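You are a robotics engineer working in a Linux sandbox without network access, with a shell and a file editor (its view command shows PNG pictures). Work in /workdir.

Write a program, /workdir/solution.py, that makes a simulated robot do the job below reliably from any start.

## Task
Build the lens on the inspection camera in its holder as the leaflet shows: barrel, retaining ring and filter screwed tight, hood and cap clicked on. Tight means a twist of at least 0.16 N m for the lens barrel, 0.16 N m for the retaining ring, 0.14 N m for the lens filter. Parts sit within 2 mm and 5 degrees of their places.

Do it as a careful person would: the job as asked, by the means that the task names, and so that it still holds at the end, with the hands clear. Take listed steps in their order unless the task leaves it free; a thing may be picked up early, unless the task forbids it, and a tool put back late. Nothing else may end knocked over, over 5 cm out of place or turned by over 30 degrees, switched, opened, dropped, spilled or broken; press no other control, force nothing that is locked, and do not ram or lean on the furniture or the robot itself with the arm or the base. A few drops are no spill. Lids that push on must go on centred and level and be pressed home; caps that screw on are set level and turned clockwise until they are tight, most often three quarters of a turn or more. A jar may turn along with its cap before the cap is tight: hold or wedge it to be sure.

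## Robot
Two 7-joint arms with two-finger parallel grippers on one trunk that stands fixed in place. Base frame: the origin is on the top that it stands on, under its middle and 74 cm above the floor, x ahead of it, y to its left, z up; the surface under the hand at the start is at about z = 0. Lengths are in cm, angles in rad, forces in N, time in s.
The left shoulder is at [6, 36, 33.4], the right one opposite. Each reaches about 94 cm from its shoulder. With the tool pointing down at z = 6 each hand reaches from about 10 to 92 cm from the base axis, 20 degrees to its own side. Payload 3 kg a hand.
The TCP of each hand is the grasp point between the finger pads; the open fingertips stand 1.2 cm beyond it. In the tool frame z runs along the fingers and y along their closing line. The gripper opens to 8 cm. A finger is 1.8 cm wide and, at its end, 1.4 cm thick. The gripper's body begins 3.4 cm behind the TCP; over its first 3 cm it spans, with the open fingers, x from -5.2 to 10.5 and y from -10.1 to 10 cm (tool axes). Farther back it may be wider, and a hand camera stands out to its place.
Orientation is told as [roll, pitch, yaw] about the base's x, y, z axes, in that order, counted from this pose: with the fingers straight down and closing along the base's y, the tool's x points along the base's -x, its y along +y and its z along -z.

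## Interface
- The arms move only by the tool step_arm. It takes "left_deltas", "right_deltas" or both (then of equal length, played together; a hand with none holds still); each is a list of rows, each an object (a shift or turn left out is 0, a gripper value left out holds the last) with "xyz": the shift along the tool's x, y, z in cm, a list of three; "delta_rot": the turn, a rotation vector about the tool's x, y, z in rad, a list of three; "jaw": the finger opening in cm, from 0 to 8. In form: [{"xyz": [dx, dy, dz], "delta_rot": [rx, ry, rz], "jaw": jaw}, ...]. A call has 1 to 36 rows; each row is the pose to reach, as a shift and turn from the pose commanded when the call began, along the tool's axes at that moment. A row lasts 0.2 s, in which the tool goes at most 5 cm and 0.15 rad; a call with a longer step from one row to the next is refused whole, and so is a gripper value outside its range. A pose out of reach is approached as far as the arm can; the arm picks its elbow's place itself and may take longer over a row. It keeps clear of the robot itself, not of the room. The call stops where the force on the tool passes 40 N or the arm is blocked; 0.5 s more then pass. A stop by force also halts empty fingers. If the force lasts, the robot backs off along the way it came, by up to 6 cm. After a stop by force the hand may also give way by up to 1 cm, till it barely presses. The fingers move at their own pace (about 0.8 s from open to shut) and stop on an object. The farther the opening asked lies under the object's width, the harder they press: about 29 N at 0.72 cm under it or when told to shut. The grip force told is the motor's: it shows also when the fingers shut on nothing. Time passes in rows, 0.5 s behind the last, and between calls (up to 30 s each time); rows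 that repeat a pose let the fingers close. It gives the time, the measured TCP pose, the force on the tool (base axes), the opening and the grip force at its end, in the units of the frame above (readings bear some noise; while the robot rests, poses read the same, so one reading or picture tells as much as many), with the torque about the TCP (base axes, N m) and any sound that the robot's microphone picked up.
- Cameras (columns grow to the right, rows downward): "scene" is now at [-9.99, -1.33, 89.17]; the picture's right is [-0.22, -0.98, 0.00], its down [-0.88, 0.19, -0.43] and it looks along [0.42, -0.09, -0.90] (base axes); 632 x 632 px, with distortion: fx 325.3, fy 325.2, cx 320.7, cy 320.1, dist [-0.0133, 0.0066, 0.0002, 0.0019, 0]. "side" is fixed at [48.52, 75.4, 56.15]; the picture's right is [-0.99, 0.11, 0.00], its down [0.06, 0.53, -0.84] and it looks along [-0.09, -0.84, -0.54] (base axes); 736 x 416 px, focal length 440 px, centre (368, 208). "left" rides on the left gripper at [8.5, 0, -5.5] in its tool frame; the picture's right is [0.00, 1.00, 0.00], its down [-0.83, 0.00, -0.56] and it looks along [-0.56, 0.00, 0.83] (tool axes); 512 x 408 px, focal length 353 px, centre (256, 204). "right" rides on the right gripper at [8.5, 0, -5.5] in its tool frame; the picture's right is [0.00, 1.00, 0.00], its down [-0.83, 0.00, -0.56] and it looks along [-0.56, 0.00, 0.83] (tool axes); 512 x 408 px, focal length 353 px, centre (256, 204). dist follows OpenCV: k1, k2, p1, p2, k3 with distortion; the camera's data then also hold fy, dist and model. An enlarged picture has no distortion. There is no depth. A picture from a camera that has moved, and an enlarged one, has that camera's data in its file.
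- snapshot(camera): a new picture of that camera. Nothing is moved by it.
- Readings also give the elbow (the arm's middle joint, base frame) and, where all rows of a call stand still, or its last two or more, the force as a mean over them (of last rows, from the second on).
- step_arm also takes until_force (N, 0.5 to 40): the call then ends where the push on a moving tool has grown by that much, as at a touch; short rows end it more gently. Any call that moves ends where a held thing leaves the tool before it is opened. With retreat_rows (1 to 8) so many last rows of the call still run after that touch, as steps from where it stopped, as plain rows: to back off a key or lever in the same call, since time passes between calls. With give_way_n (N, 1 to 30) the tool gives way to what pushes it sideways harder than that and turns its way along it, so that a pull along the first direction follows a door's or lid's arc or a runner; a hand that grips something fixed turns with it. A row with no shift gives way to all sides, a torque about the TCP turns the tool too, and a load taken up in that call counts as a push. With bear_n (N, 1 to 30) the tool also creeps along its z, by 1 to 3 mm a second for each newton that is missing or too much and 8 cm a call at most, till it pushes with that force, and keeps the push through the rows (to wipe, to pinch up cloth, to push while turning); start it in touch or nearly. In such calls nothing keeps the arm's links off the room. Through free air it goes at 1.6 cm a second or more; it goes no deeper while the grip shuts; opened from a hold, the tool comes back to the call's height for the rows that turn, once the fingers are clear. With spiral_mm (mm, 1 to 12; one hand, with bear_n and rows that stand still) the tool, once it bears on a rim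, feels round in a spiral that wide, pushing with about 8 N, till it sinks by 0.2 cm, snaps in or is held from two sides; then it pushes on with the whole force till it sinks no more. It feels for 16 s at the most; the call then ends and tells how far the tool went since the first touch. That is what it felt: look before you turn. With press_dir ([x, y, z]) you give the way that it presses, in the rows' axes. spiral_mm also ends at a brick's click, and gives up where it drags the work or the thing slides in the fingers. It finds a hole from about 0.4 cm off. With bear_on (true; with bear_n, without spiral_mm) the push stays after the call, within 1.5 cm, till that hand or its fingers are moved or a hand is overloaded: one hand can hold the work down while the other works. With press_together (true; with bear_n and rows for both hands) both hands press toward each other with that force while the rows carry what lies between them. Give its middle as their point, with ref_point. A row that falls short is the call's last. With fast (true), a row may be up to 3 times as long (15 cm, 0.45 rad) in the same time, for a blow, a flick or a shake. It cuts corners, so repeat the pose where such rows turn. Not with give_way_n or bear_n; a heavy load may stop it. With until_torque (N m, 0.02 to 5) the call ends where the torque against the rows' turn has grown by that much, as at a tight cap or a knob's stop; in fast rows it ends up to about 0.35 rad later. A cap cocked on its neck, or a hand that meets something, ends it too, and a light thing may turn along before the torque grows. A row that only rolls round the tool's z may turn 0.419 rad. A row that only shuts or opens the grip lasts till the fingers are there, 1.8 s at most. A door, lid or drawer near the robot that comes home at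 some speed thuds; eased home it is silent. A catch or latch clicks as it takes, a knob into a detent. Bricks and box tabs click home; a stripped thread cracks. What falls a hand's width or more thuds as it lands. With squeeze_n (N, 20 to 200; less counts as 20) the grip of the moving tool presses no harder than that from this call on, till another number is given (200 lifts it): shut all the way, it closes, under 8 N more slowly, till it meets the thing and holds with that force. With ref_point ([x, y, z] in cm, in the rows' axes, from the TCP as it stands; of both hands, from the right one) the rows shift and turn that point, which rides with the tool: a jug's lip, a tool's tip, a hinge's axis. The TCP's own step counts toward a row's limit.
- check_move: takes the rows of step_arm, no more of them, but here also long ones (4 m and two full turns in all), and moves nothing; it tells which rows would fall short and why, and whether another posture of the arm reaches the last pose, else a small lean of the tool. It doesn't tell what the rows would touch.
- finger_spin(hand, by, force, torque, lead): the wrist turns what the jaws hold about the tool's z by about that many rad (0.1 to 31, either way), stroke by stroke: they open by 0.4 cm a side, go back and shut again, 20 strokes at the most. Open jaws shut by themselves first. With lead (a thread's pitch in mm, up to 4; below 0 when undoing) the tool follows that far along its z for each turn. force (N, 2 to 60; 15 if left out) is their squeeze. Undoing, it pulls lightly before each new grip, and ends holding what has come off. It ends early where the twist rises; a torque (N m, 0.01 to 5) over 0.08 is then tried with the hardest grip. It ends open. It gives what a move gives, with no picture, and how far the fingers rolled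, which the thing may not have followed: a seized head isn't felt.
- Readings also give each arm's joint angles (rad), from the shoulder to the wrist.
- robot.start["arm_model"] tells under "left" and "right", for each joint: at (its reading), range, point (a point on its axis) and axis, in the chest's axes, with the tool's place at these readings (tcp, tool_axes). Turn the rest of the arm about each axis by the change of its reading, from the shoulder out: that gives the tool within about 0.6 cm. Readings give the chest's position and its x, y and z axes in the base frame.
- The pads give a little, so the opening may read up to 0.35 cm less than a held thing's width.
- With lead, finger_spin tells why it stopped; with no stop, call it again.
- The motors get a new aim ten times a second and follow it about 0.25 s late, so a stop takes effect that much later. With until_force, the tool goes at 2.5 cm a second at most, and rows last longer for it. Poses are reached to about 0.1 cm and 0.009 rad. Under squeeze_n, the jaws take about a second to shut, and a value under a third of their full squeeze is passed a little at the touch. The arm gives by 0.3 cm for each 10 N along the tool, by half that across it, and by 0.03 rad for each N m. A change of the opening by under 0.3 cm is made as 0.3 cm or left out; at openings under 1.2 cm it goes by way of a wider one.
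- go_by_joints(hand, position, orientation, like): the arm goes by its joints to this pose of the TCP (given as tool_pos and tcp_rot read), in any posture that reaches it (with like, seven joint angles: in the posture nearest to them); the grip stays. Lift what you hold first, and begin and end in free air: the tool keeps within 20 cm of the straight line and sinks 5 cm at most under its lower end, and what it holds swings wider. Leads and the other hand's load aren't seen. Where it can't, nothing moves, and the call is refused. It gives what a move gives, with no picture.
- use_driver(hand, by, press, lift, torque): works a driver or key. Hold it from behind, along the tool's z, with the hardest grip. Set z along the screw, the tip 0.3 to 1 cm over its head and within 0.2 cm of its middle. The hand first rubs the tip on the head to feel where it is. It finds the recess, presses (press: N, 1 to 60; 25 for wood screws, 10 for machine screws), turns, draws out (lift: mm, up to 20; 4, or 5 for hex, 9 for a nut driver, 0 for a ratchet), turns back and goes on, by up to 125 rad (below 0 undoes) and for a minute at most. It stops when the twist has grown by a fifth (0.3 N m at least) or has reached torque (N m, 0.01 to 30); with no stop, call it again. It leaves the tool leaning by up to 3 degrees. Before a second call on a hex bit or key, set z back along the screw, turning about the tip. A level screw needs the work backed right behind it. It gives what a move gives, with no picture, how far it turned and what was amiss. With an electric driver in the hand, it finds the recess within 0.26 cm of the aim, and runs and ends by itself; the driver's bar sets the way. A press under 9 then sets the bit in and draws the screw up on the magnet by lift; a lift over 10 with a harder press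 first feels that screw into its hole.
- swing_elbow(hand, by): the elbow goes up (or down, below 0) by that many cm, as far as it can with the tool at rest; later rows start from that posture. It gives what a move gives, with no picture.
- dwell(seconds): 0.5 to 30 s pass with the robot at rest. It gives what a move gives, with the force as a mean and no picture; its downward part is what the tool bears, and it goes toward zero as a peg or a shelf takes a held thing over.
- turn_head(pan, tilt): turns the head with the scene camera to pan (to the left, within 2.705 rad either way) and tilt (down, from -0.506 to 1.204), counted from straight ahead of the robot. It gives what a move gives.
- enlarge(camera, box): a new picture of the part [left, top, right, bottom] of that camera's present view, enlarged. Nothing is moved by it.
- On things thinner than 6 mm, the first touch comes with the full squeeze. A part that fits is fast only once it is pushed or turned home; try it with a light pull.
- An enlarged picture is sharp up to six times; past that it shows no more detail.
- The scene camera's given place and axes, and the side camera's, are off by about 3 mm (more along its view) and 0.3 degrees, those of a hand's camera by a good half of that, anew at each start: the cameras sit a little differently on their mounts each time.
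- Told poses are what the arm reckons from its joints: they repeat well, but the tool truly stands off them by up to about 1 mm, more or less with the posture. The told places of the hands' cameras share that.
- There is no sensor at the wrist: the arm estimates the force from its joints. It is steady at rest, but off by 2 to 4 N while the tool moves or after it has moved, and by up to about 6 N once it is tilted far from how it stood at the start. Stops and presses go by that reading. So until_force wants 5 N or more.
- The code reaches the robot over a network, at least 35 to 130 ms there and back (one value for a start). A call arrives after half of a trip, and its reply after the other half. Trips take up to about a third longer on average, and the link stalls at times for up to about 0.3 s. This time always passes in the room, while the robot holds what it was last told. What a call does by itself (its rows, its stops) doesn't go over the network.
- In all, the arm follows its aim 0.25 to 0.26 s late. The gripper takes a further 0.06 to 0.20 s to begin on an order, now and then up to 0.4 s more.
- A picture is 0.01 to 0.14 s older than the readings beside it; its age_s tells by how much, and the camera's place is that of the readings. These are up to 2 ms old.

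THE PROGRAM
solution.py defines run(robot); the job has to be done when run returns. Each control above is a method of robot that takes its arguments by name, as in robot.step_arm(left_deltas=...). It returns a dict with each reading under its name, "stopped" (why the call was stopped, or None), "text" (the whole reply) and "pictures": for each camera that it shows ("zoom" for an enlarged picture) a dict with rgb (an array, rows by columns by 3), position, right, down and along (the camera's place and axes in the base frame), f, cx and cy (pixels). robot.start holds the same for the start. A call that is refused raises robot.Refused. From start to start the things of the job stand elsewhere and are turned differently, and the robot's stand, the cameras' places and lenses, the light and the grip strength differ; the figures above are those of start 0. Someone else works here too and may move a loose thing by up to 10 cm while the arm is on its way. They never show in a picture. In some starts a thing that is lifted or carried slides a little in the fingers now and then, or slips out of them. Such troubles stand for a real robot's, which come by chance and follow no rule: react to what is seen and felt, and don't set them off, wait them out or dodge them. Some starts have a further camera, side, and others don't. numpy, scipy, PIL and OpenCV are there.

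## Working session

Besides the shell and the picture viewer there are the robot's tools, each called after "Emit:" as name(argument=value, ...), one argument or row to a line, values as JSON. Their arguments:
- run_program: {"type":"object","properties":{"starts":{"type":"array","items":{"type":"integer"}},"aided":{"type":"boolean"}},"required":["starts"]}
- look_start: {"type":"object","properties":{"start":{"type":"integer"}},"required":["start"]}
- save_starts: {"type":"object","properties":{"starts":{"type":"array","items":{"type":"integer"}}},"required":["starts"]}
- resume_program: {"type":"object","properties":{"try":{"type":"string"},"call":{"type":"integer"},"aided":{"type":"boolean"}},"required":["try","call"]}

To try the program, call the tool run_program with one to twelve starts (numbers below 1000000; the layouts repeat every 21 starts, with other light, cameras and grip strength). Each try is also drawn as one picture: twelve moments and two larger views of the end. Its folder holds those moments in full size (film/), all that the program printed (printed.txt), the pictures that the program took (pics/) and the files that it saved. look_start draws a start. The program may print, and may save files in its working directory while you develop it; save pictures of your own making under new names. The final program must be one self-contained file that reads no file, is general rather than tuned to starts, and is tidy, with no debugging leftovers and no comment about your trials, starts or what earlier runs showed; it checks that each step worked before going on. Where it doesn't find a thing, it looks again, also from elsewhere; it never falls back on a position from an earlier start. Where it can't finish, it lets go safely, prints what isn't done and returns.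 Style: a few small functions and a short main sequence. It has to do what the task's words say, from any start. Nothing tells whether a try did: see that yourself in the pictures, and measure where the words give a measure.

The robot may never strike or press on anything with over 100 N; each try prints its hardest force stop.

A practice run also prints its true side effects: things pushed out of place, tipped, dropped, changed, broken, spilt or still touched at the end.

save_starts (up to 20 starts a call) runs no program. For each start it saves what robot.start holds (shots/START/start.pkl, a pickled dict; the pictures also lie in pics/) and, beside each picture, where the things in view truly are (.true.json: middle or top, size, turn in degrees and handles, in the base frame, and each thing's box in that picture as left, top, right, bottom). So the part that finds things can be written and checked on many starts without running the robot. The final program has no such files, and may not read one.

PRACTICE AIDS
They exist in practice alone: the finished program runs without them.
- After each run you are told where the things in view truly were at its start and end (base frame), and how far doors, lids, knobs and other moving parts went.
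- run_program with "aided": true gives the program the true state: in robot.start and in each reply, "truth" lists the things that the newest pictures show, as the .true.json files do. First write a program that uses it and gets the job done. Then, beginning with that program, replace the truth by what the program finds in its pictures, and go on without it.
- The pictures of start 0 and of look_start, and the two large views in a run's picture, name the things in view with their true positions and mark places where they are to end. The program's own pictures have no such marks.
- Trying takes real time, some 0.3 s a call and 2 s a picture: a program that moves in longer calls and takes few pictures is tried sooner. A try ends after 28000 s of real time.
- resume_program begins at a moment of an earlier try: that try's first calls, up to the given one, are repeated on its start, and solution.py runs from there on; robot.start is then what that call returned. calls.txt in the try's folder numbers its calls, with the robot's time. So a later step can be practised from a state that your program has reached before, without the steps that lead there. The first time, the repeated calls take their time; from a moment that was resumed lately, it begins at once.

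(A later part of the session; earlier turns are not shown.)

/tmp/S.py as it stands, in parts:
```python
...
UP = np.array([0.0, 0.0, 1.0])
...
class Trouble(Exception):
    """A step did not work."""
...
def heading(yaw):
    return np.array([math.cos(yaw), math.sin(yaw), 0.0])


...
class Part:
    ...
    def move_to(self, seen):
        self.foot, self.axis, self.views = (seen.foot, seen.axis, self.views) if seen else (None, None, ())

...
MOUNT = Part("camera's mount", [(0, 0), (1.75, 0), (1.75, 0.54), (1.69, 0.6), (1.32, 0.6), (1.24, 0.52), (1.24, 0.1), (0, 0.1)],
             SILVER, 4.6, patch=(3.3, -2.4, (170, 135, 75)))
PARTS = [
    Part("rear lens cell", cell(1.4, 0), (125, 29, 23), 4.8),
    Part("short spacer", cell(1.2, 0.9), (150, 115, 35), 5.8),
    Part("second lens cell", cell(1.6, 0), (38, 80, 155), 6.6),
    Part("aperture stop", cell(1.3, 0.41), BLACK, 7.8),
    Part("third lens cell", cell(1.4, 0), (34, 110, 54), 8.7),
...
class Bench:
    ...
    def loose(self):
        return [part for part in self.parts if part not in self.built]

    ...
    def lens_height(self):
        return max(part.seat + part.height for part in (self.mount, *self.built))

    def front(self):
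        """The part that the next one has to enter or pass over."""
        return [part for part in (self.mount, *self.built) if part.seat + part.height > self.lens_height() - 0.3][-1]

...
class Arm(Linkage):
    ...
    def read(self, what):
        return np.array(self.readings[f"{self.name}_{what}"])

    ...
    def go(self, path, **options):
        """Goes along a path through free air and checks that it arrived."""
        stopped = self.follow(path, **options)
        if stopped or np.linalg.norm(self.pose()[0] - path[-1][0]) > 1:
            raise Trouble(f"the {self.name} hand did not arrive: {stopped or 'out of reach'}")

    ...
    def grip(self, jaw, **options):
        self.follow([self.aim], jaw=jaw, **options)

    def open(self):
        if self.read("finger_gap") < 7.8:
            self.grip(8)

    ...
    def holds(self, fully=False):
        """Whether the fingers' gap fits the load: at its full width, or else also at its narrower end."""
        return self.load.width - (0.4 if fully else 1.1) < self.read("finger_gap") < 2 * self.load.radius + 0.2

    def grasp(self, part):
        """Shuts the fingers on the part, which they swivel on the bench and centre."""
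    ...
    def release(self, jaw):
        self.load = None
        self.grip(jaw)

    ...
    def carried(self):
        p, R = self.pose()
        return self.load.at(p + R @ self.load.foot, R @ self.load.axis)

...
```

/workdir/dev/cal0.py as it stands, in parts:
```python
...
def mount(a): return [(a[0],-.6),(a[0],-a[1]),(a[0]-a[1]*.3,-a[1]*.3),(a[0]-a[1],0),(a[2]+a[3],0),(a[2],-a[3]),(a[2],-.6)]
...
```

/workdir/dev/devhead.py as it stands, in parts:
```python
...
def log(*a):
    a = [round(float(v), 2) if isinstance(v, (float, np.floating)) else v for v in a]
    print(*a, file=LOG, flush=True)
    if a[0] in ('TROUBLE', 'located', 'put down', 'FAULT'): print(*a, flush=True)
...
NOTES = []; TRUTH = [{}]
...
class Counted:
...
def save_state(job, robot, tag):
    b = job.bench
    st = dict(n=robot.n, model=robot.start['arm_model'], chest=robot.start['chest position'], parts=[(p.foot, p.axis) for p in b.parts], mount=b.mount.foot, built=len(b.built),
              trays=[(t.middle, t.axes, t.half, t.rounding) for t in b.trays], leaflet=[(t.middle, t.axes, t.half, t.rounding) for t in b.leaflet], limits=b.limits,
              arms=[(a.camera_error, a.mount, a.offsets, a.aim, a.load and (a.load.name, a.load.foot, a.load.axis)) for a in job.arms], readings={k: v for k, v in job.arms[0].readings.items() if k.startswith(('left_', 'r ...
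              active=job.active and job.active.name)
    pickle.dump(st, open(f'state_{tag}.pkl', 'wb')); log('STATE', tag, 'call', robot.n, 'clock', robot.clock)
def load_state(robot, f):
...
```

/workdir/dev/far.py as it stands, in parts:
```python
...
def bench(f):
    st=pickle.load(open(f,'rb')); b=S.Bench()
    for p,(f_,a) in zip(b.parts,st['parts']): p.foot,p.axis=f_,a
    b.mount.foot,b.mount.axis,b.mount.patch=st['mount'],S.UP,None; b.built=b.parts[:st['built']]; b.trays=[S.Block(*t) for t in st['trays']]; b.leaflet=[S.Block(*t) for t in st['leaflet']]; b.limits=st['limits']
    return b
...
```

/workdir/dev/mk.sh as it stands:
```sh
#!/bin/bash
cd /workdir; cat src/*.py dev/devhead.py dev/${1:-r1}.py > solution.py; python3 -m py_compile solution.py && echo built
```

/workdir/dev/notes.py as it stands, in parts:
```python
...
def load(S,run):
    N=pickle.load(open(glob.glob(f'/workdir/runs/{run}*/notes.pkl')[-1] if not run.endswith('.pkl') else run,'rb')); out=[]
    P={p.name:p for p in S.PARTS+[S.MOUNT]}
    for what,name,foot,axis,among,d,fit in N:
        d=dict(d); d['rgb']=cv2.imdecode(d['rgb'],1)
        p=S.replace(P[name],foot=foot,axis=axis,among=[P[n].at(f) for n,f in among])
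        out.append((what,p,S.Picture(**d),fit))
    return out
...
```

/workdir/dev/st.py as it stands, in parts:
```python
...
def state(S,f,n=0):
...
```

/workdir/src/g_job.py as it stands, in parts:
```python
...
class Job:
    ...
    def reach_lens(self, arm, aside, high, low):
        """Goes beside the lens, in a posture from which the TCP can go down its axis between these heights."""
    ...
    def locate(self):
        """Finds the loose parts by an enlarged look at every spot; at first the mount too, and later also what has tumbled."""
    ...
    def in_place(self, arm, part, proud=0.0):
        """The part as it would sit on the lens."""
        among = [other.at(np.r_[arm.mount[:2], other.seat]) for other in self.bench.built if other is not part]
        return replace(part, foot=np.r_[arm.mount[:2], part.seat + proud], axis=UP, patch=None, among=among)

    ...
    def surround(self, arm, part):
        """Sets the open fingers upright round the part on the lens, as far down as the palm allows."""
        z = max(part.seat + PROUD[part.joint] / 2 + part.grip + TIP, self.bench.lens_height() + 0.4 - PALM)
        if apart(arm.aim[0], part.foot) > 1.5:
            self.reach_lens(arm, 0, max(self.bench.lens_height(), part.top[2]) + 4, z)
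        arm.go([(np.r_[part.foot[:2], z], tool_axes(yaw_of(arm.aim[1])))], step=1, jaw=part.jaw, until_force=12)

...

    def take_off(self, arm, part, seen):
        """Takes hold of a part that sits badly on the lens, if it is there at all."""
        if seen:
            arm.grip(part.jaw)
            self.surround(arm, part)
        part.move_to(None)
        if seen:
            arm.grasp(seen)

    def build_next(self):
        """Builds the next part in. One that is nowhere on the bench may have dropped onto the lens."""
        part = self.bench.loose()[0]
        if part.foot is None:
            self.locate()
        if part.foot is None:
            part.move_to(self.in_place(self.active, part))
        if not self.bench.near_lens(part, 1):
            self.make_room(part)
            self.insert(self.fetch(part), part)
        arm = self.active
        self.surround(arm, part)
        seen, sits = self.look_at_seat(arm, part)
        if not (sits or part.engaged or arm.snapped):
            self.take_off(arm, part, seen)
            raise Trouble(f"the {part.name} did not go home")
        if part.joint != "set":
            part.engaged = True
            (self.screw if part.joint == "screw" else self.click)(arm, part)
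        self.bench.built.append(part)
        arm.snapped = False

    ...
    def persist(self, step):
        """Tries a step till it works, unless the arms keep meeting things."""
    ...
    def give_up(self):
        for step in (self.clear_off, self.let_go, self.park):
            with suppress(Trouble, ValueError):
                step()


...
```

```bash
cd /workdir; python3 - <<'E'
s=open('src/g_job.py').read()
old=s[s.index("    def take_off(self"):s.index("    def build_next(self")]
new='''    def take_off(self, arm, part, seen):
        """Takes hold of a part that sits badly on the lens. An outer part is felt for even if it was not seen."""
        worth_a_try = seen or part.radius > MOUNT.radius
        if worth_a_try:
            arm.grip(part.jaw)
            self.surround(arm, part)
        part.move_to(None)
        if worth_a_try:
            with suppress(Trouble):
                arm.grasp(seen or self.in_place(arm, part))
            if not seen and not (arm.load and arm.holds(fully=True)):
                arm.release(part.jaw)

'''
s=s.replace(old,new)
s=s.replace('''        if part.foot is None:
            self.locate()
''','''        if part.foot is None and self.planner.whim % 4 < 3:
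            self.locate()
''')
open('src/g_job.py','w').write(s)
E
for f in dev/r2.py dev/r3.py dev/r4.py; do echo == $f; cat $f; done
```

```text
== dev/r2.py


def tumble(job, name, how):
    """practice only: leaves a part lying, upside down or on a tray's rim"""
    b = job.bench; part = b.named(name); log('FAULT', name, how)
    if how == 'rim':
        arm, awk = job.take(part)
        spots = [t.middle + t.axes @ (np.array([k * 4, way * (t.half[1] + off), 0]) if t.half[0] > t.half[1] else np.array([way * (t.half[0] + off), k * 4, 0])) for t in b.trays for k in (0, 1, -1, 2, -2) for way in (1, -1) for off in [0.6 if part.radius < 2 else -2.1]]
        for s in spots:
            if min(apart(s, p.middle) for p in b.loose() if p.foot is not None) > 8 and apart(s, b.mount.foot) > 15:
                if job.travel(arm, arm.bringing(s * [1, 1, 0] + 3.5 * UP, arm.righted(arm.facing(s)))): break
        arm.go([raised(arm.aim, -1.7)]); part.move_to(part.at(s * [1, 1, 0] + UP)); arm.release(8); arm.rise(5)
        return
    job.inspect = lambda arm, part, pose: pose; job.examine = lambda arm: None
    try:
        part.move_to(part.turned(-UP))
        for _ in range(4):
            job.put_down(job.take(part)[0])
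            if standing(part) or how == 'lying' and abs(part.axis[2]) < 0.7: break
    finally:
        del job.inspect, job.examine


FAULTS = [('rear lens cell', 'over'), ('short spacer', 'lying'), ('third lens cell', 'rim'), ('lens filter', 'over'), ('lens hood', 'lying'), ('dust cap', 'over'), ('retaining ring', 'rim'), ('focus ring', 'lying')]


def run(robot):
    robot = Counted(robot); t0 = time.time()
    job = load_state(robot, '/workdir/dev/state.pkl') if robot.start['clock'] > 1 else Job(robot)
    try:
        if job.bench.mount.foot is None:
            job.persist(job.survey); save_state(job, robot, 0)
            for name, how in FAULTS:
                try: job.clear_off(); tumble(job, name, how)
                except Trouble as t: log('FAULT', 'failed', t)
            job.clear_off(); save_state(job, robot, 'tumbled')
        places = {name: job.bench.named(name).foot for name, _ in FAULTS}
        for name, _ in FAULTS: job.bench.named(name).move_to(None)
        job.locate(); save_state(job, robot, 'located')
        while job.bench.loose():
            job.persist(job.build_next); save_state(job, robot, len(job.bench.built))
    except Trouble as trouble:
        print("GAVE UP", trouble)
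    finally:
        save_state(job, robot, 'end')
        pickle.dump(NOTES, open('notes.pkl', 'wb'))
    job.persist(job.park)
    print("END calls", robot.n, "real", round(time.time() - t0), "cpu", round(time.process_time()))
== dev/r3.py


RNG = [None]; DROPS = [0]
_swing = Arm.swing
def swing(self, postures, goal):
    """practice only: drops the load on the way now and then"""
    rng = RNG[0]
    if self.load and DROPS[0] < 4 and rng.random() < 0.18:
        segs = [divided([a, b], 0.05) for a, b in zip(postures, postures[1:])]
        dense = [(i, q) for i, s in enumerate(segs) for q in s]
        if len(dense) > 8:
            k = int(rng.integers(2, len(dense) - 4)); i, q = dense[k]
            if not _swing(self, [*postures[:i + 1], q], self.poses(q[None])[0]): return False
            DROPS[0] += 1; log('FAULT', 'drop', self.load.name, self.carried().middle, self.carried().axis)
            self.follow(self.poses(np.array([d[1] for d in dense[k + 1:k + 4]])), jaw=float(min(8, self.read('finger_gap') + 2)))
            self.grip(0)
            raise Trouble('dropped (injected)')
    return _swing(self, postures, goal)
Arm.swing = swing
_tight = ended_tight; SPOIL = [0]
def ended_tight(stopped):
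    if _tight(stopped):
        SPOIL[0] -= 1
        if SPOIL[0] == -1: log('FAULT', 'not tight'); raise Loose
    return _tight(stopped)
class Loose(Exception): pass
_screw = Job.screw
def screw(self, arm, part):
    try: return _screw(self, arm, part)
    except Loose:
        r = arm.spin(by=-31, lead=-PITCH); log('FAULT', r['text'][:600].replace('\n', ' | ')); return False
Job.screw = screw


def run(robot):
    robot = Counted(robot); t0 = time.time()
    RNG[0] = np.random.default_rng(int(robot.start['pictures']['scene']['rgb'].sum())); SPOIL[0] = int(RNG[0].integers(3))
    job = load_state(robot, '/workdir/dev/state.pkl') if robot.start['clock'] > 1 else Job(robot)
    try:
        if job.bench.mount.foot is None:
            job.persist(job.survey); save_state(job, robot, 0)
        while job.bench.loose():
            job.persist(job.build_next); save_state(job, robot, len(job.bench.built))
    except Trouble as trouble:
        print("GAVE UP", trouble)
    finally:
        save_state(job, robot, 'end')
        pickle.dump(NOTES, open('notes.pkl', 'wb'))
    try: job.persist(job.park)
    except Trouble as trouble: print("NO PARK", trouble)
    print("END calls", robot.n, "real", round(time.time() - t0), "cpu", round(time.process_time()))
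== dev/r4.py


_tight = ended_tight; SPOILT = set()
_screw, _click, _look = Job.screw, Job.click, Job.look_at_seat
def screw(self, arm, part):
    """practice only: the first tight end of each screw looks like an early jam"""
    spin = arm.spin
    def short(**a):
        r = dict(spin(**a))
        if a['by'] > 0 and part.name not in SPOILT: r['fingers rolled'] = 1.0
        if a['by'] < 0: log('FAULT undo', r['stopped'], '|', r['text'].split('\n')[-3:])
        return r
    arm.spin = short
    try: return _screw(self, arm, part)
    finally: SPOILT.add(part.name); del arm.spin
def click(self, arm, part):
    """practice only: the hood's first presses are cut short"""
    if part.name == 'lens hood' and part.name not in SPOILT:
        SPOILT.add(part.name); log('FAULT click')
        arm.go([(part.top + (TIP + 0.7) * UP, arm.aim[1])], step=1); arm.grip(part.width - 1.5); arm.grip(part.jaw)
        raise Trouble('no click (injected)')
    return _click(self, arm, part)
LIFTED = set()
def look(self, arm, part):
    seen, sits = _look(self, arm, part)
    if part.name in SPOILT and part.name not in LIFTED and part.name != 'retaining ring':
        LIFTED.add(part.name); log('FAULT sits badly', part.name, 'engaged', part.engaged); return seen, False
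    return seen, sits
Job.screw, Job.click, Job.look_at_seat = screw, click, look


def run(robot):
    robot = Counted(robot); t0 = time.time()
    job = load_state(robot, '/workdir/dev/state.pkl') if robot.start['clock'] > 1 else Job(robot)
    try:
        if job.bench.mount.foot is None:
            job.persist(job.survey); save_state(job, robot, 0)
        while job.bench.loose():
            job.persist(job.build_next); save_state(job, robot, len(job.bench.built))
        job.persist(job.park)
    except Trouble as trouble:
        job.give_up(); print("GAVE UP", trouble)
    finally:
        save_state(job, robot, 'end')
        pickle.dump(NOTES, open('notes.pkl', 'wb'))
    print("END calls", robot.n, "real", round(time.time() - t0), "cpu", round(time.process_time()))
```

```bash
cd /workdir; python3 - <<'E'
s=open('src/g_job.py').read()
s=s.replace('''An outer part is felt for even if it was not seen."""
        worth_a_try = seen or part.radius > MOUNT.radius
''','''Where that is firm, it feels for one that it has not seen."""
        worth_a_try = seen or self.bench.front().joint != "set"
''')
open('src/g_job.py','w').write(s)
E
cat > dev/r5.py <<'E'


RNG = [None]; PLAN = {}; BLIND = set()
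_insert, _entry, _look = Job.insert, Job.find_entry, Job.look_at_seat
def insert(self, arm, part):
    """practice only: drops a part beside the holder"""
    if PLAN.get(part.name) == 'drop':
        below = arm.load.foot[2]; rng = RNG[0]
        self.reach_lens(arm, 5, self.bench.lens_height() + 1.5 + below, part.seat + below)
        del PLAN[part.name]
        off = heading(rng.uniform(0, math.tau)) * (part.radius + rng.uniform(2.6, 4.2))
        goal = np.r_[arm.mount[:2] + off[:2], arm.aim[0][2]]
        arm.go([(goal, arm.aim[1])], step=1); log('FAULT', 'drop', part.name, arm.carried().middle, off)
        arm.grip(8); arm.grip(0)
        raise Trouble('dropped (injected)')
    return _insert(self, arm, part)
def entry(self, arm):
    e = _entry(self, arm)
    if PLAN.get(arm.load.name) == 'off':
        del PLAN[arm.load.name]; BLIND.add(arm.load.name); log('FAULT', 'entry off', arm.load.name)
        e = e + 0.36 * arm.aim[1][:, 0] * [1, 1, 0] * RNG[0].choice([1, -1])
    return e
def look(self, arm, part):
    seen, sits = _look(self, arm, part)
    if part.name in BLIND:
        BLIND.remove(part.name); log('FAULT', 'blind', part.name, 'was', bool(seen), sits); return None, False
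    return seen, sits
Job.insert, Job.find_entry, Job.look_at_seat = insert, entry, look


def run(robot):
    robot = Counted(robot); t0 = time.time()
    rng = RNG[0] = np.random.default_rng(int(robot.start['pictures']['scene']['rgb'].sum()))
    names = [p.name for p in PARTS]
    for k in (*rng.choice(7, 1), *(8 + rng.choice(7, 2, replace=False))): PLAN[names[k]] = 'drop'
    PLAN[rng.choice([n for n in names[11:] if n not in PLAN])] = 'off'
    log('FAULT', PLAN)
    job = load_state(robot, '/workdir/dev/state.pkl') if robot.start['clock'] > 1 else Job(robot)
    try:
        if job.bench.mount.foot is None:
            job.persist(job.survey); save_state(job, robot, 0)
        while job.bench.loose():
            job.persist(job.build_next); save_state(job, robot, len(job.bench.built))
        job.persist(job.park)
    except Trouble as trouble:
        job.give_up(); print("GAVE UP", trouble)
    finally:
        save_state(job, robot, 'end')
        pickle.dump(NOTES, open('notes.pkl', 'wb'))
    print("END calls", robot.n, "real", round(time.time() - t0), "cpu", round(time.process_time()))
E
cp -r src old/src_v12; cd dev; time python3 off.py 0 3 5 9 16 20 2>&1 | cut -c1-250; cd ..; dev/mk.sh r5
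```

```text
0 ok calls 296 sim 444 cpu 60 mount [ 30.948 -12.656] extra takes [('focus ring', 0.0), ('lens barrel', 2.9), ('iris ring', 4.7), ('scale ring', 3.5)] set()
3 ok calls 303 sim 444 cpu 79 mount [30.952  6.749] extra takes [('third lens cell', 4.2), ('lens barrel', 7.2), ('lens barrel', 5.5), ('lens barrel', 2.4), ('scale ring', 3.9)] set()
5 ok calls 290 sim 442 cpu 84 mount [26.014  7.432] extra takes [('long spacer', 4.7), ('lens barrel', 2.4), ('dust cap', 3.6)] set()
9 ok calls 282 sim 420 cpu 60 mount [30.888  6.972] extra takes [('short spacer', 3.5), ('second lens cell', 4.7), ('lens barrel', 3.4), ('lens barrel', 0.0), ('lens barrel', 0.0)] {"Trouble('the right hand did not arrive: out of reach')"}
16 ok calls 294 sim 438 cpu 77 mount [30.428  7.403] extra takes [('third lens cell', 4.5), ('lens barrel', 6.4), ('lens barrel', 2.9), ('dust cap', 4.2)] set()
20 ok calls 315 sim 485 cpu 104 mount [25.871 -7.709] extra takes [('short spacer', 4.7), ('second lens cell', 4.7), ('lens barrel', 2.4), ('iris ring', 3.3)] set()
built
real	7m45.936s
user	7m35.743s
sys	0m9.647s
```

Emit:
run_program(
  starts=[62,63,66,79],
  aided=true,
)

```text
start 62: the program ran to its end; ended at 3819 s after 2056 calls; force stops 0; side effects: none; picture: runs/051_start62/film.png
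truly, at the start (base frame, cm): rear lens cell middle [43.6, 15.5, 0.7], turned 80.0 degrees; short spacer middle [14.6, 26.0, 0.6], turned 35.0 degrees; second lens cell middle [23.0, 36.4, 0.8], turned -112.0 degrees; aperture stop middle [25.8, 16.1, 1.5], turned 67.0 degrees; third lens cell middle [41.8, 34.9, 0.7], turned 69.0 degrees; long spacer middle [24.8, 23.7, 1.7], turned -115.0 degrees; front lens cell middle [19.6, 12.7, 1.6], turned -14.0 degrees; iris ring middle [23.4, -35.2, 1.5], turned 113.0 degrees; scale ring middle [29.4, -58.6, 0.6], turned 21.0 degrees; focus ring middle [23.4, -22.3, 2.6], turned 2.0 degrees; lens barrel middle [47.2, -42.2, 2.2], turned -97.0 degrees; retaining ring middle [14.3, -9.0, 1.0], turned 179.0 degrees; lens filter middle [35.5, -7.0, 0.7], turned -68.0 degrees; lens hood middle [29.0, -43.9, 2.1], turned -109.0 degrees; dust cap middle [31.2, 5.4, 1.5], turned -90.0 degrees; leaflet middle [52.0, -14.5, 13.3], turned -87.0 degrees
truly, at the end (base frame, cm): rear lens cell middle [25.8, -7.7, 5.5], turned 47.0 degrees; short spacer middle [25.9, -7.7, 6.4], turned 11.0 degrees; second lens cell middle [25.8, -7.7, 7.4], turned -31.0 degrees; aperture stop middle [25.8, -7.7, 8.4], turned 14.0 degrees; third lens cell middle [25.8, -7.8, 9.4], turned 10.0 degrees; long spacer middle [25.8, -7.8, 10.6], turned -147.0 degrees; front lens cell middle [25.8, -7.8, 11.9], turned 46.0 degrees; iris ring middle [25.8, -7.8, 6.0], turned 5.0 degrees; scale ring middle [25.8, -7.7, 7.3], turned 179.0 degrees; focus ring middle [25.8, -7.8, 9.7], turned 168.0 degrees; lens barrel middle [25.8, -7.8, 8.5], turned 93.0 degrees; retaining ring middle [25.8, -7.8, 12.7], turned -161.0 degrees; lens filter middle [25.8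, -7.8, 13.8], turned -54.0 degrees; lens hood middle [25.8, -7.8, 15.4], turned 112.0 degrees; dust cap middle [25.8, -7.8, 16.9], turned 20.0 degrees; leaflet middle [52.0, -14.5, 13.3], turned -87.0 degrees
anded pose is now the measured one')
located 36 [] [('lens barrel', array([ 46.82, -43.41,   4.1 ]), array([0., 0., 1.]), np.float64(0.55)), ('dust cap', array([31.27,  5.41,  1.45]), array([0., 0., 1.]), np.float64(0.7))]
TROUBLE 1025 Trouble('the lens barrel does not go in')
put down 0.0 [-0. -0. -1.] [27.94 13.95  8.04] axis [0. 0. 1.] fall 0
TROUBLE 1060 Trouble('the lens barrel does not go in')
put down 0.0 [-0.01  0.   -1.  ] [ 45.97 -49.99   7.31] axis [ 0. -0.  1.] fall 0
put down -0.52 [ 0.16  0.05 -0.99] [ 45.96 -44.02   1.93] axis [-0.  0.  1.] fall 0
TROUBLE 1187 Trouble('the right arm was stopped: stopped (right hand): the held thing left the tool; the commanded pose is now the measured one')
located 32 [] [('scale ring', array([ 40.92, -27.1 ,   1.05]), array([-0.23,  0.03,  0.97]), np.float64(0.52)), ('dust cap', array([31.28,  5.41,  1.45]), array([0., 0., 1.]), np.float64(0.71))]
put down 0.0 [ 0.01 -0.01 -1.  ] [ 44.07 -54.03   1.69] axis [0. 0. 1.] fall 0
TROUBLE 1367 Trouble('the right arm was stopped: stopped (right hand): the held thing left the tool; the commanded pose is now the measured one')
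located 29 [] [('focus ring', array([ 27.09, -24.12,   2.6 ]), array([0., 0., 1.]), np.float64(0.73)), ('dust cap', array([31.28,  5.38,  1.45]), array([0., 0., 1.]), np.float64(0.67))]
FAULT drop focus ring [19.95 -6.05 15.96] [-5.83  1.71  0.  ]
TROUBLE 1490 Trouble('dropped (injected)')
located 30 [] [('focus ring', array([ 7.21, -5.98,  2.42]), array([ 0.66, -0.75,  0.  ]), np.float64(0.52)), ('dust cap', array([31.26,  5.41,  1.45]), array([0., 0., 1.]), np.float64(0.73))]
put down 0.52 [-0.7  -0.51 -0.5 ] [28.14 14.12  3.16] axis [-0. -0.  1.] fall 0.78
FAULT entry off lens hood
FAULT blind lens hood was True True
TROUBLE 1758 Trouble('the lens hood did not go home')
put down 0.0 [ 0.  0. -1.] [30.08 20.24  3.35] axis [0. 0. 1.] fall 0
FAULT drop dust cap [27.78 -1.35 18.74] [1.97 6.41 0.  ]
TROUBLE 1828 Trouble('dropped (injected)')
located 26 [] [('dust cap', array([27.75, -1.18,  1.57]), array([-0.  , -0.25,  0.97]), np.float64(0.46))]
put down -0.52 [ 0.09 -0.63 -0.77] [27.95  8.05  3.2 ] axis [-0.  0.  1.] fall 0.35
TROUBLE 1963 Trouble('the dust cap lies otherwise than it seemed')
put down -1.04 [-0.12 -0.54 -0.83] [28.36 15.41  4.08] axis [-0.25 -0.97  0.  ] fall 0
TROUBLE 2000 Trouble('the dust cap lies otherwise than it seemed')
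TROUBLE 2013 Trouble('the dust cap lies otherwise than it seemed')
END calls 2046 real 5563 cpu 1909

start 63: the program ran to its end; ended at 2707 s after 1620 calls; force stops 0; side effects: none; picture: runs/051_start63/film.png
truly, at the start (base frame, cm): rear lens cell middle [48.9, 31.8, 0.7], turned 146.0 degrees; short spacer middle [45.3, -12.6, 0.6], turned -172.0 degrees; second lens cell middle [9.9, -10.2, 0.8], turned -56.0 degrees; aperture stop middle [38.8, -8.2, 0.7], turned -129.0 degrees; third lens cell middle [19.1, -12.1, 0.7], turned -47.0 degrees; long spacer middle [13.6, 6.1, 0.9], turned 151.0 degrees; front lens cell middle [28.0, 22.9, 1.6], turned 147.0 degrees; iris ring middle [18.1, -42.0, 0.7], turned -3.0 degrees; scale ring middle [25.5, -50.3, 1.4], turned -52.0 degrees; focus ring middle [39.0, -23.7, 2.6], turned 153.0 degrees; lens barrel middle [36.6, -46.7, 3.0], turned -155.0 degrees; retaining ring middle [17.7, -22.2, 1.0], turned -25.0 degrees; lens filter middle [29.7, -58.9, 0.7], turned -177.0 degrees; lens hood middle [48.9, -39.9, 1.3], turned 0.0 degrees; dust cap middle [32.4, 4.8, 1.5], turned 18.0 degrees; leaflet middle [60.5, -11.2, 13.3], turned -92.0 degrees
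truly, at the end (base frame, cm): rear lens cell middle [30.8, -12.8, 5.5], turned 92.0 degrees; short spacer middle [30.8, -12.8, 6.4], turned -150.0 degrees; second lens cell middle [30.8, -12.8, 7.4], turned 71.0 degrees; aperture stop middle [30.8, -12.8, 8.4], turned -154.0 degrees; third lens cell middle [30.8, -12.8, 9.4], turned -51.0 degrees; long spacer middle [30.7, -12.7, 10.6], turned -106.0 degrees; front lens cell middle [30.7, -12.8, 11.9], turned 116.0 degrees; iris ring middle [30.8, -12.8, 6.0], turned -134.0 degrees; scale ring middle [30.8, -12.8, 7.3], turned 29.0 degrees; focus ring middle [30.8, -12.8, 9.7], turned -95.0 degrees; lens barrel middle [30.8, -12.8, 8.5], turned -124.0 degrees; retaining ring middle [30.8, -12.8, 12.7], turned 60.0 degrees; lens filter middle [30.8, -12.8, 13.8], turned -136.0 degrees; lens hood middle [30.8, -12.8, 15.4], turned 43.0 degrees; dust cap middle [30.8, -12.8, 16.9], turned -17.0 degrees; leaflet middle [60.5, -11.2, 13.3], turned -92.0 degrees
FAULT {'second lens cell': 'drop', 'focus ring': 'drop', 'iris ring': 'drop', np.str_('dust cap'): 'off'}
located 51 [] []
FAULT drop second lens cell [ 29.99 -18.16   9.3 ] [-0.76 -5.41  0.  ]
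TROUBLE 283 Trouble('dropped (injected)')
located 42 [] [('second lens cell', array([ 30.05, -18.01,   1.66]), array([-0.07, -0.49,  0.87]), np.float64(0.63))]
TROUBLE 404 Trouble('the second lens cell lies otherwise than it seemed')
TROUBLE 412 Trouble('the second lens cell lies otherwise than it seemed')
put down 0.52 [-0.06 -0.   -1.  ] [46.05 -9.99  1.82] axis [0. 0. 1.] fall 0
TROUBLE 537 Trouble('the long spacer is not where it was')
located 39 [] [('long spacer', array([16.95, 14.08,  0.9 ]), array([0., 0., 1.]), np.float64(0.54))]
TROUBLE 721 Trouble('the right arm was stopped: stopped (right hand): the held thing left the tool; the commanded pose is now the measured one')
located 35 [] [('lens barrel', array([ 36.5 , -46.54,   3.03]), array([-0.84, -0.53, -0.04]), np.float64(0.46))]
put down -2.62 [ 0.6  -0.77 -0.22] [ 49.9  -53.88   6.29] axis [-0.  0.  1.] fall 0
put down 1.03 [-0.18  0.72 -0.67] [ 34.03 -44.49   2.86] axis [ 0. -0.  1.] fall 0
FAULT drop iris ring [32.98 -7.98 14.95] [2.29 4.9  0.  ]
TROUBLE 940 Trouble('dropped (injected)')
located 30 [] [('iris ring', array([33.77,  1.35,  1.91]), array([ 0.11, -0.3 ,  0.95]), np.float64(0.52))]
TROUBLE 1053 Trouble('the left hand did not arrive: stopped in row 2 (left hand): the held thing left the tool; the commanded pose is now the measured one')
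located 31 [] [('iris ring', array([34.42,  1.21,  1.89]), array([ 0.14, -0.27,  0.95]), np.float64(0.52))]
put down -0.0 [-0.01 -0.02 -1.  ] [30.04 14.06  2.69] axis [0. 0. 1.] fall 0
put down 0.0 [ 0. -0. -1.] [ 34.02 -45.93   2.91] axis [ 0. -0.  1.] fall 0
FAULT drop focus ring [29.32 -7.28 15.97] [-1.44  5.55  0.  ]
TROUBLE 1279 Trouble('dropped (injected)')
located 33 [] [('focus ring', array([33.08, 13.25,  3.22]), array([ 0.46, -0.89,  0.  ]), np.float64(0.57))]
put down -1.05 [-0.05 -0.62 -0.79] [32.   18.12  2.95] axis [ 0. -0.  1.] fall 0.5
FAULT entry off dust cap
FAULT blind dust cap was True True
TROUBLE 1567 Trouble('the dust cap did not go home')
put down -0.0 [-0.14  0.16 -0.98] [32.14  3.89  2.63] axis [ 0. -0.  1.] fall 0
END calls 1618 real 4109 cpu 1193

start 66: the program ran to its end; ended at 2002 s after 1203 calls; force stops 0; side effects: none; picture: runs/051_start66/film.png
truly, at the start (base frame, cm): rear lens cell middle [50.2, 36.2, 0.7], turned -101.0 degrees; short spacer middle [43.3, 5.2, 0.6], turned -111.0 degrees; second lens cell middle [18.7, 5.4, 0.8], turned 57.0 degrees; aperture stop middle [40.8, 50.2, 0.7], turned -17.0 degrees; third lens cell middle [25.6, 36.5, 1.5], turned 4.0 degrees; long spacer middle [26.8, 21.1, 1.7], turned 158.0 degrees; front lens cell middle [35.5, 19.8, 1.6], turned 114.0 degrees; iris ring middle [26.1, -15.0, 1.5], turned 151.0 degrees; scale ring middle [8.3, -20.7, 0.6], turned -92.0 degrees; focus ring middle [37.3, -41.2, 1.8], turned 179.0 degrees; lens barrel middle [38.3, -29.3, 3.0], turned -92.0 degrees; retaining ring middle [35.4, -8.4, 1.8], turned 63.0 degrees; lens filter middle [30.3, -24.4, 1.5], turned 14.0 degrees; lens hood middle [37.9, -19.0, 2.1], turned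 98.0 degrees; dust cap middle [18.8, 20.8, 0.7], turned -147.0 degrees; leaflet middle [59.2, 3.0, 13.3], turned -85.0 degrees
truly, at the end (base frame, cm): rear lens cell middle [30.8, 7.2, 5.5], turned -150.0 degrees; short spacer middle [30.8, 7.2, 6.4], turned -140.0 degrees; second lens cell middle [30.8, 7.2, 7.4], turned 48.0 degrees; aperture stop middle [30.8, 7.2, 8.4], turned -157.0 degrees; third lens cell middle [30.8, 7.2, 9.4], turned -41.0 degrees; long spacer middle [30.8, 7.2, 10.6], turned 139.0 degrees; front lens cell middle [30.8, 7.2, 11.9], turned 136.0 degrees; iris ring middle [30.8, 7.2, 6.0], turned 110.0 degrees; scale ring middle [30.8, 7.2, 7.3], turned -45.0 degrees; focus ring middle [30.8, 7.2, 9.7], turned -132.0 degrees; lens barrel middle [30.8, 7.2, 8.5], turned 35.0 degrees; retaining ring middle [30.8, 7.2, 12.7], turned 82.0 degrees; lens filter middle [30.8, 7.2, 13.8], turned 129.0 degrees; lens hood middle [30.8, 7.2, 15.4], turned 148.0 degrees; dust cap middle [30.8, 7.2, 16.9], turned 144.0 degrees; kit tray middle [32.0, -17.3, 0.9], turned -90.0 degrees
FAULT {'aperture stop': 'drop', 'focus ring': 'drop', 'dust cap': 'drop', np.str_('lens filter'): 'off'}
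located 39 ['iris ring'] []
FAULT drop aperture stop [26.39  3.83 10.28] [-4.52 -3.41  0.  ]
TROUBLE 292 Trouble('dropped (injected)')
located 36 [] [('aperture stop', array([21.44,  7.66,  0.65]), array([0., 0., 1.]), np.float64(0.52)), ('iris ring', array([ 26.04, -15.02,   1.5 ]), array([0., 0., 1.]), np.float64(0.77))]
put down -0.0 [-0.53  0.15 -0.84] [33.97 28.03  2.74] axis [ 0. -0.  1.] fall 0
put down 1.57 [-0. -0. -1.] [27.95 -8.03  3.47] axis [ 0.9   0.44 -0.04] fall 0
put down 1.57 [-0.43 -0.87 -0.24] [34.05 22.04  7.22] axis [0. 0. 1.] fall 0
put down -0.0 [ 0.18 -0.39 -0.91] [ 30.01 -15.94   2.59] axis [ 0. -0.  1.] fall 0
FAULT drop focus ring [36.83  5.33 16.  ] [ 6.08 -1.99  0.  ]
TROUBLE 725 Trouble('dropped (injected)')
located 32 [] [('focus ring', array([45.22,  5.13,  1.8 ]), array([0., 0., 1.]), np.float64(0.85))]
FAULT entry off lens filter
FAULT blind lens filter was True True
TROUBLE 912 Trouble('the lens filter did not go home')
put down -0.0 [ 0.09  0.08 -0.99] [ 29.87 -14.16   2.21] axis [-0. -0.  1.] fall 0.05
FAULT drop dust cap [26.27 10.41 18.85] [-4.45  3.1   0.  ]
TROUBLE 1014 Trouble('dropped (injected)')
located 30 [] [('dust cap', array([ 6.44, 15.6 ,  0.65]), array([-0., -0., -1.]), np.float64(0.47))]
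put down -1.09 [-0.1   0.61 -0.79] [ 30.31 -17.78   3.96] axis [-0.17  0.99  0.  ] fall 0
put down 0.0 [ 0.35  0.25 -0.9 ] [ 33.86 -16.07   2.38] axis [0.28 0.2  0.94] fall 0.12
END calls 1200 real 3272 cpu 796

start 79: the program ran to its end; ended at 3300 s after 2062 calls; force stops 0; side effects: none; picture: runs/051_start79/film.png
truly, at the start (base frame, cm): rear lens cell middle [43.6, 1.1, 0.7], turned -100.0 degrees; short spacer middle [34.5, 30.3, 1.4], turned -127.0 degrees; second lens cell middle [26.7, 40.3, 1.6], turned 10.0 degrees; aperture stop middle [41.7, 8.4, 0.7], turned -125.0 degrees; third lens cell middle [22.0, 31.1, 1.5], turned -145.0 degrees; long spacer middle [53.7, 26.5, 0.9], turned -15.0 degrees; front lens cell middle [13.9, 5.0, 0.8], turned -25.0 degrees; iris ring middle [23.2, -17.2, 1.5], turned -147.0 degrees; scale ring middle [12.6, -11.6, 0.6], turned 174.0 degrees; focus ring middle [33.3, -28.3, 2.6], turned 5.0 degrees; lens barrel middle [55.2, -29.8, 2.2], turned 52.0 degrees; retaining ring middle [20.9, 5.6, 1.0], turned 16.0 degrees; lens filter middle [31.3, -5.7, 1.5], turned 26.0 degrees; lens hood middle [30.2, -13.2, 2.1], turned -81.0 degrees; dust cap middle [33.7, 46.8, 1.5], turned 50.0 degrees; leaflet middle [58.5, -1.2, 13.3], turned -91.0 degrees
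truly, at the end (base frame, cm): 

TROUBLE 1324 Trouble('something is in the way of the scale ring')
put down 2.09 [ 0.34 -0.55 -0.77] [57.9  34.04  1.85] axis [-0.  0.  1.] fall 0.21
TROUBLE 1335 Trouble('something is in the way of the scale ring')
put down 2.09 [ 0.27 -0.58 -0.77] [57.78 28.32  1.85] axis [ 0. -0.  1.] fall 0.51
TROUBLE 1345 Trouble('something is in the way of the scale ring')
put down -2.61 [ 0.52  0.38 -0.77] [57.63 37.44  1.85] axis [0. 0. 1.] fall 0.66
TROUBLE 1368 Trouble('the scale ring is not where it was')
located 30 [] [('scale ring', array([18.57,  0.49,  2.62]), array([ 0.07, -0.89,  0.46]), np.float64(0.43))]
TROUBLE 1467 Trouble('the scale ring is not where it was')
TROUBLE 1516 Trouble('the focus ring did not go home')
put down -0.0 [ 0.  0. -1.] [42.05 -4.01  4.37] axis [ 0. -0.  1.] fall 0
TROUBLE 1562 Trouble('the focus ring did not go home')
put down -0.0 [-0. -0. -1.] [41.96 -4.1   4.33] axis [-0.  0.  1.] fall 0
TROUBLE 1607 Trouble('the focus ring did not go home')
put down 0.0 [ 0.02  0.01 -1.  ] [ 41.95 -12.03   4.4 ] axis [0. 0. 1.] fall 0
TROUBLE 1656 Trouble('the focus ring did not go home')
TROUBLE 1663 Trouble('the right arm was stopped: stopped (right hand): the held thing left the tool; the commanded pose is now the measured one')
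located 35 [] [('focus ring', array([38.15,  5.2 ,  1.8 ]), array([0., 0., 1.]), np.float64(0.75))]
put down -0.0 [ 0.19 -0.24 -0.95] [42.02 -8.    3.02] axis [-0.  0.  1.] fall 0
TROUBLE 1826 Trouble('the focus ring did not go home')
put down 0.0 [ 0.03  0.02 -1.  ] [ 41.87 -14.05   4.32] axis [ 0. -0.  1.] fall 0
TROUBLE 1874 Trouble('the focus ring did not go home')
TROUBLE 1884 Trouble('the focus ring has turned in the fingers')
put down -0.0 [ 0.26  0.23 -0.94] [ 41.75 -10.23   4.26] axis [ 0. -0.  1.] fall 0
TROUBLE 1932 Trouble('the focus ring did not go home')
put down 0.52 [ 0.03  0.01 -1.  ] [43.94  0.01  4.24] axis [-0.  0.  1.] fall 0
TROUBLE 1979 Trouble('the focus ring did not go home')
put down 0.0 [ 0.02  0.02 -1.  ] [41.91 -6.07  4.41] axis [ 0. -0.  1.] fall 0
TROUBLE 2026 Trouble('the focus ring did not go home')
put down -0.0 [-0.01 -0.   -1.  ] [ 48.05 -32.01   4.41] axis [0. 0. 1.] fall 0
TROUBLE 2056 Trouble('the right arm was stopped: stopped (right hand): the held thing left the tool; the commanded pose is now the measured one')
GAVE UP the right arm was stopped: stopped (right hand): the held thing left the tool; the commanded pose is now the measured one
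END calls 2059 real 4641 cpu 1623
```

```bash
cd /workdir/runs/051_start79; grep -n "FAULT\|TROUBLE\|located\|STATE" log.txt | cut -c1-260
```

```text
1:FAULT {'long spacer': 'drop', 'iris ring': 'drop', 'lens hood': 'drop', np.str_('lens filter'): 'off'}
2:located 42 [] []
17:STATE 0 call 189 clock 184.6
24:TROUBLE 203 Trouble('the right hand did not arrive: stopped in row 2 (right hand): the held thing left the tool; the commanded pose is now the measured one')
28:located 41 [] [('rear lens cell', array([43.84,  1.18,  0.7 ]), array([-0., -0., -1.]), np.float64(0.56))]
31:TROUBLE 314 Trouble('the rear lens cell lies otherwise than it seemed')
42:STATE 1 call 341 clock 475.3
54:STATE 2 call 371 clock 513.1
65:STATE 3 call 401 clock 554.1
76:STATE 4 call 426 clock 580.3
96:STATE 5 call 477 clock 634.1
102:FAULT drop long spacer [35.5   6.94 12.41] [ 4.69 -0.19  0.  ]
104:TROUBLE 500 Trouble('dropped (injected)')
108:located 36 [] [('long spacer', array([39.47,  6.08,  0.9 ]), array([-0., -0., -1.]), np.float64(0.71))]
133:TROUBLE 672 Trouble('the left arm was stopped: stopped (left hand): the held thing left the tool; the commanded pose is now the measured one')
137:located 37 [] [('long spacer', array([51.36, 35.24,  0.9 ]), array([0., 0., 1.]), np.float64(0.54))]
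148:STATE 6 call 798 clock 1316.8
159:STATE 7 call 827 clock 1350.2
192:STATE 8 call 921 clock 1602.2
199:FAULT drop iris ring [25.58  4.52 14.9 ] [-5.29 -2.6   0.  ]
201:TROUBLE 948 Trouble('dropped (injected)')
205:located 35 [] [('iris ring', array([23.57,  2.14,  1.36]), array([ 0.09, -0.29,  0.95]), np.float64(0.46))]
208:TROUBLE 1054 Trouble('the iris ring lies otherwise than it seemed')
214:TROUBLE 1069 Trouble('the fingers missed the iris ring')
217:STATE 9 call 1083 clock 1849.3
230:TROUBLE 1123 Trouble('the scale ring did not go home')
234:located 30 [] [('scale ring', array([24.32,  2.4 ,  0.6 ]), array([0., 0., 1.]), np.float64(0.52))]
255:TROUBLE 1266 Trouble('something is in the way of the scale ring')
261:TROUBLE 1276 Trouble('something is in the way of the scale ring')
267:TROUBLE 1286 Trouble('something is in the way of the scale ring')
273:TROUBLE 1299 Trouble('something is in the way of the scale ring')
279:TROUBLE 1313 Trouble('something is in the way of the scale ring')
285:TROUBLE 1324 Trouble('something is in the way of the scale ring')
291:TROUBLE 1335 Trouble('something is in the way of the scale ring')
297:TROUBLE 1345 Trouble('something is in the way of the scale ring')
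305:TROUBLE 1368 Trouble('the scale ring is not where it was')
309:located 30 [] [('scale ring', array([18.57,  0.49,  2.62]), array([ 0.07, -0.89,  0.46]), np.float64(0.43))]
312:TROUBLE 1467 Trouble('the scale ring is not where it was')
314:STATE 10 call 1477 clock 2397.2
328:TROUBLE 1516 Trouble('the focus ring did not go home')
346:TROUBLE 1562 Trouble('the focus ring did not go home')
364:TROUBLE 1607 Trouble('the focus ring did not go home')
382:TROUBLE 1656 Trouble('the focus ring did not go home')
386:TROUBLE 1663 Trouble('the right arm was stopped: stopped (right hand): the held thing left the tool; the commanded pose is now the measured one')
390:located 35 [] [('focus ring', array([38.15,  5.2 ,  1.8 ]), array([0., 0., 1.]), np.float64(0.75))]
412:TROUBLE 1826 Trouble('the focus ring did not go home')
429:TROUBLE 1874 Trouble('the focus ring did not go home')
432:TROUBLE 1884 Trouble('the focus ring has turned in the fingers')
449:TROUBLE 1932 Trouble('the focus ring did not go home')
467:TROUBLE 1979 Trouble('the focus ring did not go home')
485:TROUBLE 2026 Trouble('the focus ring did not go home')
498:TROUBLE 2056 Trouble('the right arm was stopped: stopped (right hand): the held thing left the tool; the commanded pose is now the measured one')
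499:STATE end call 2059 clock 3299.7
```

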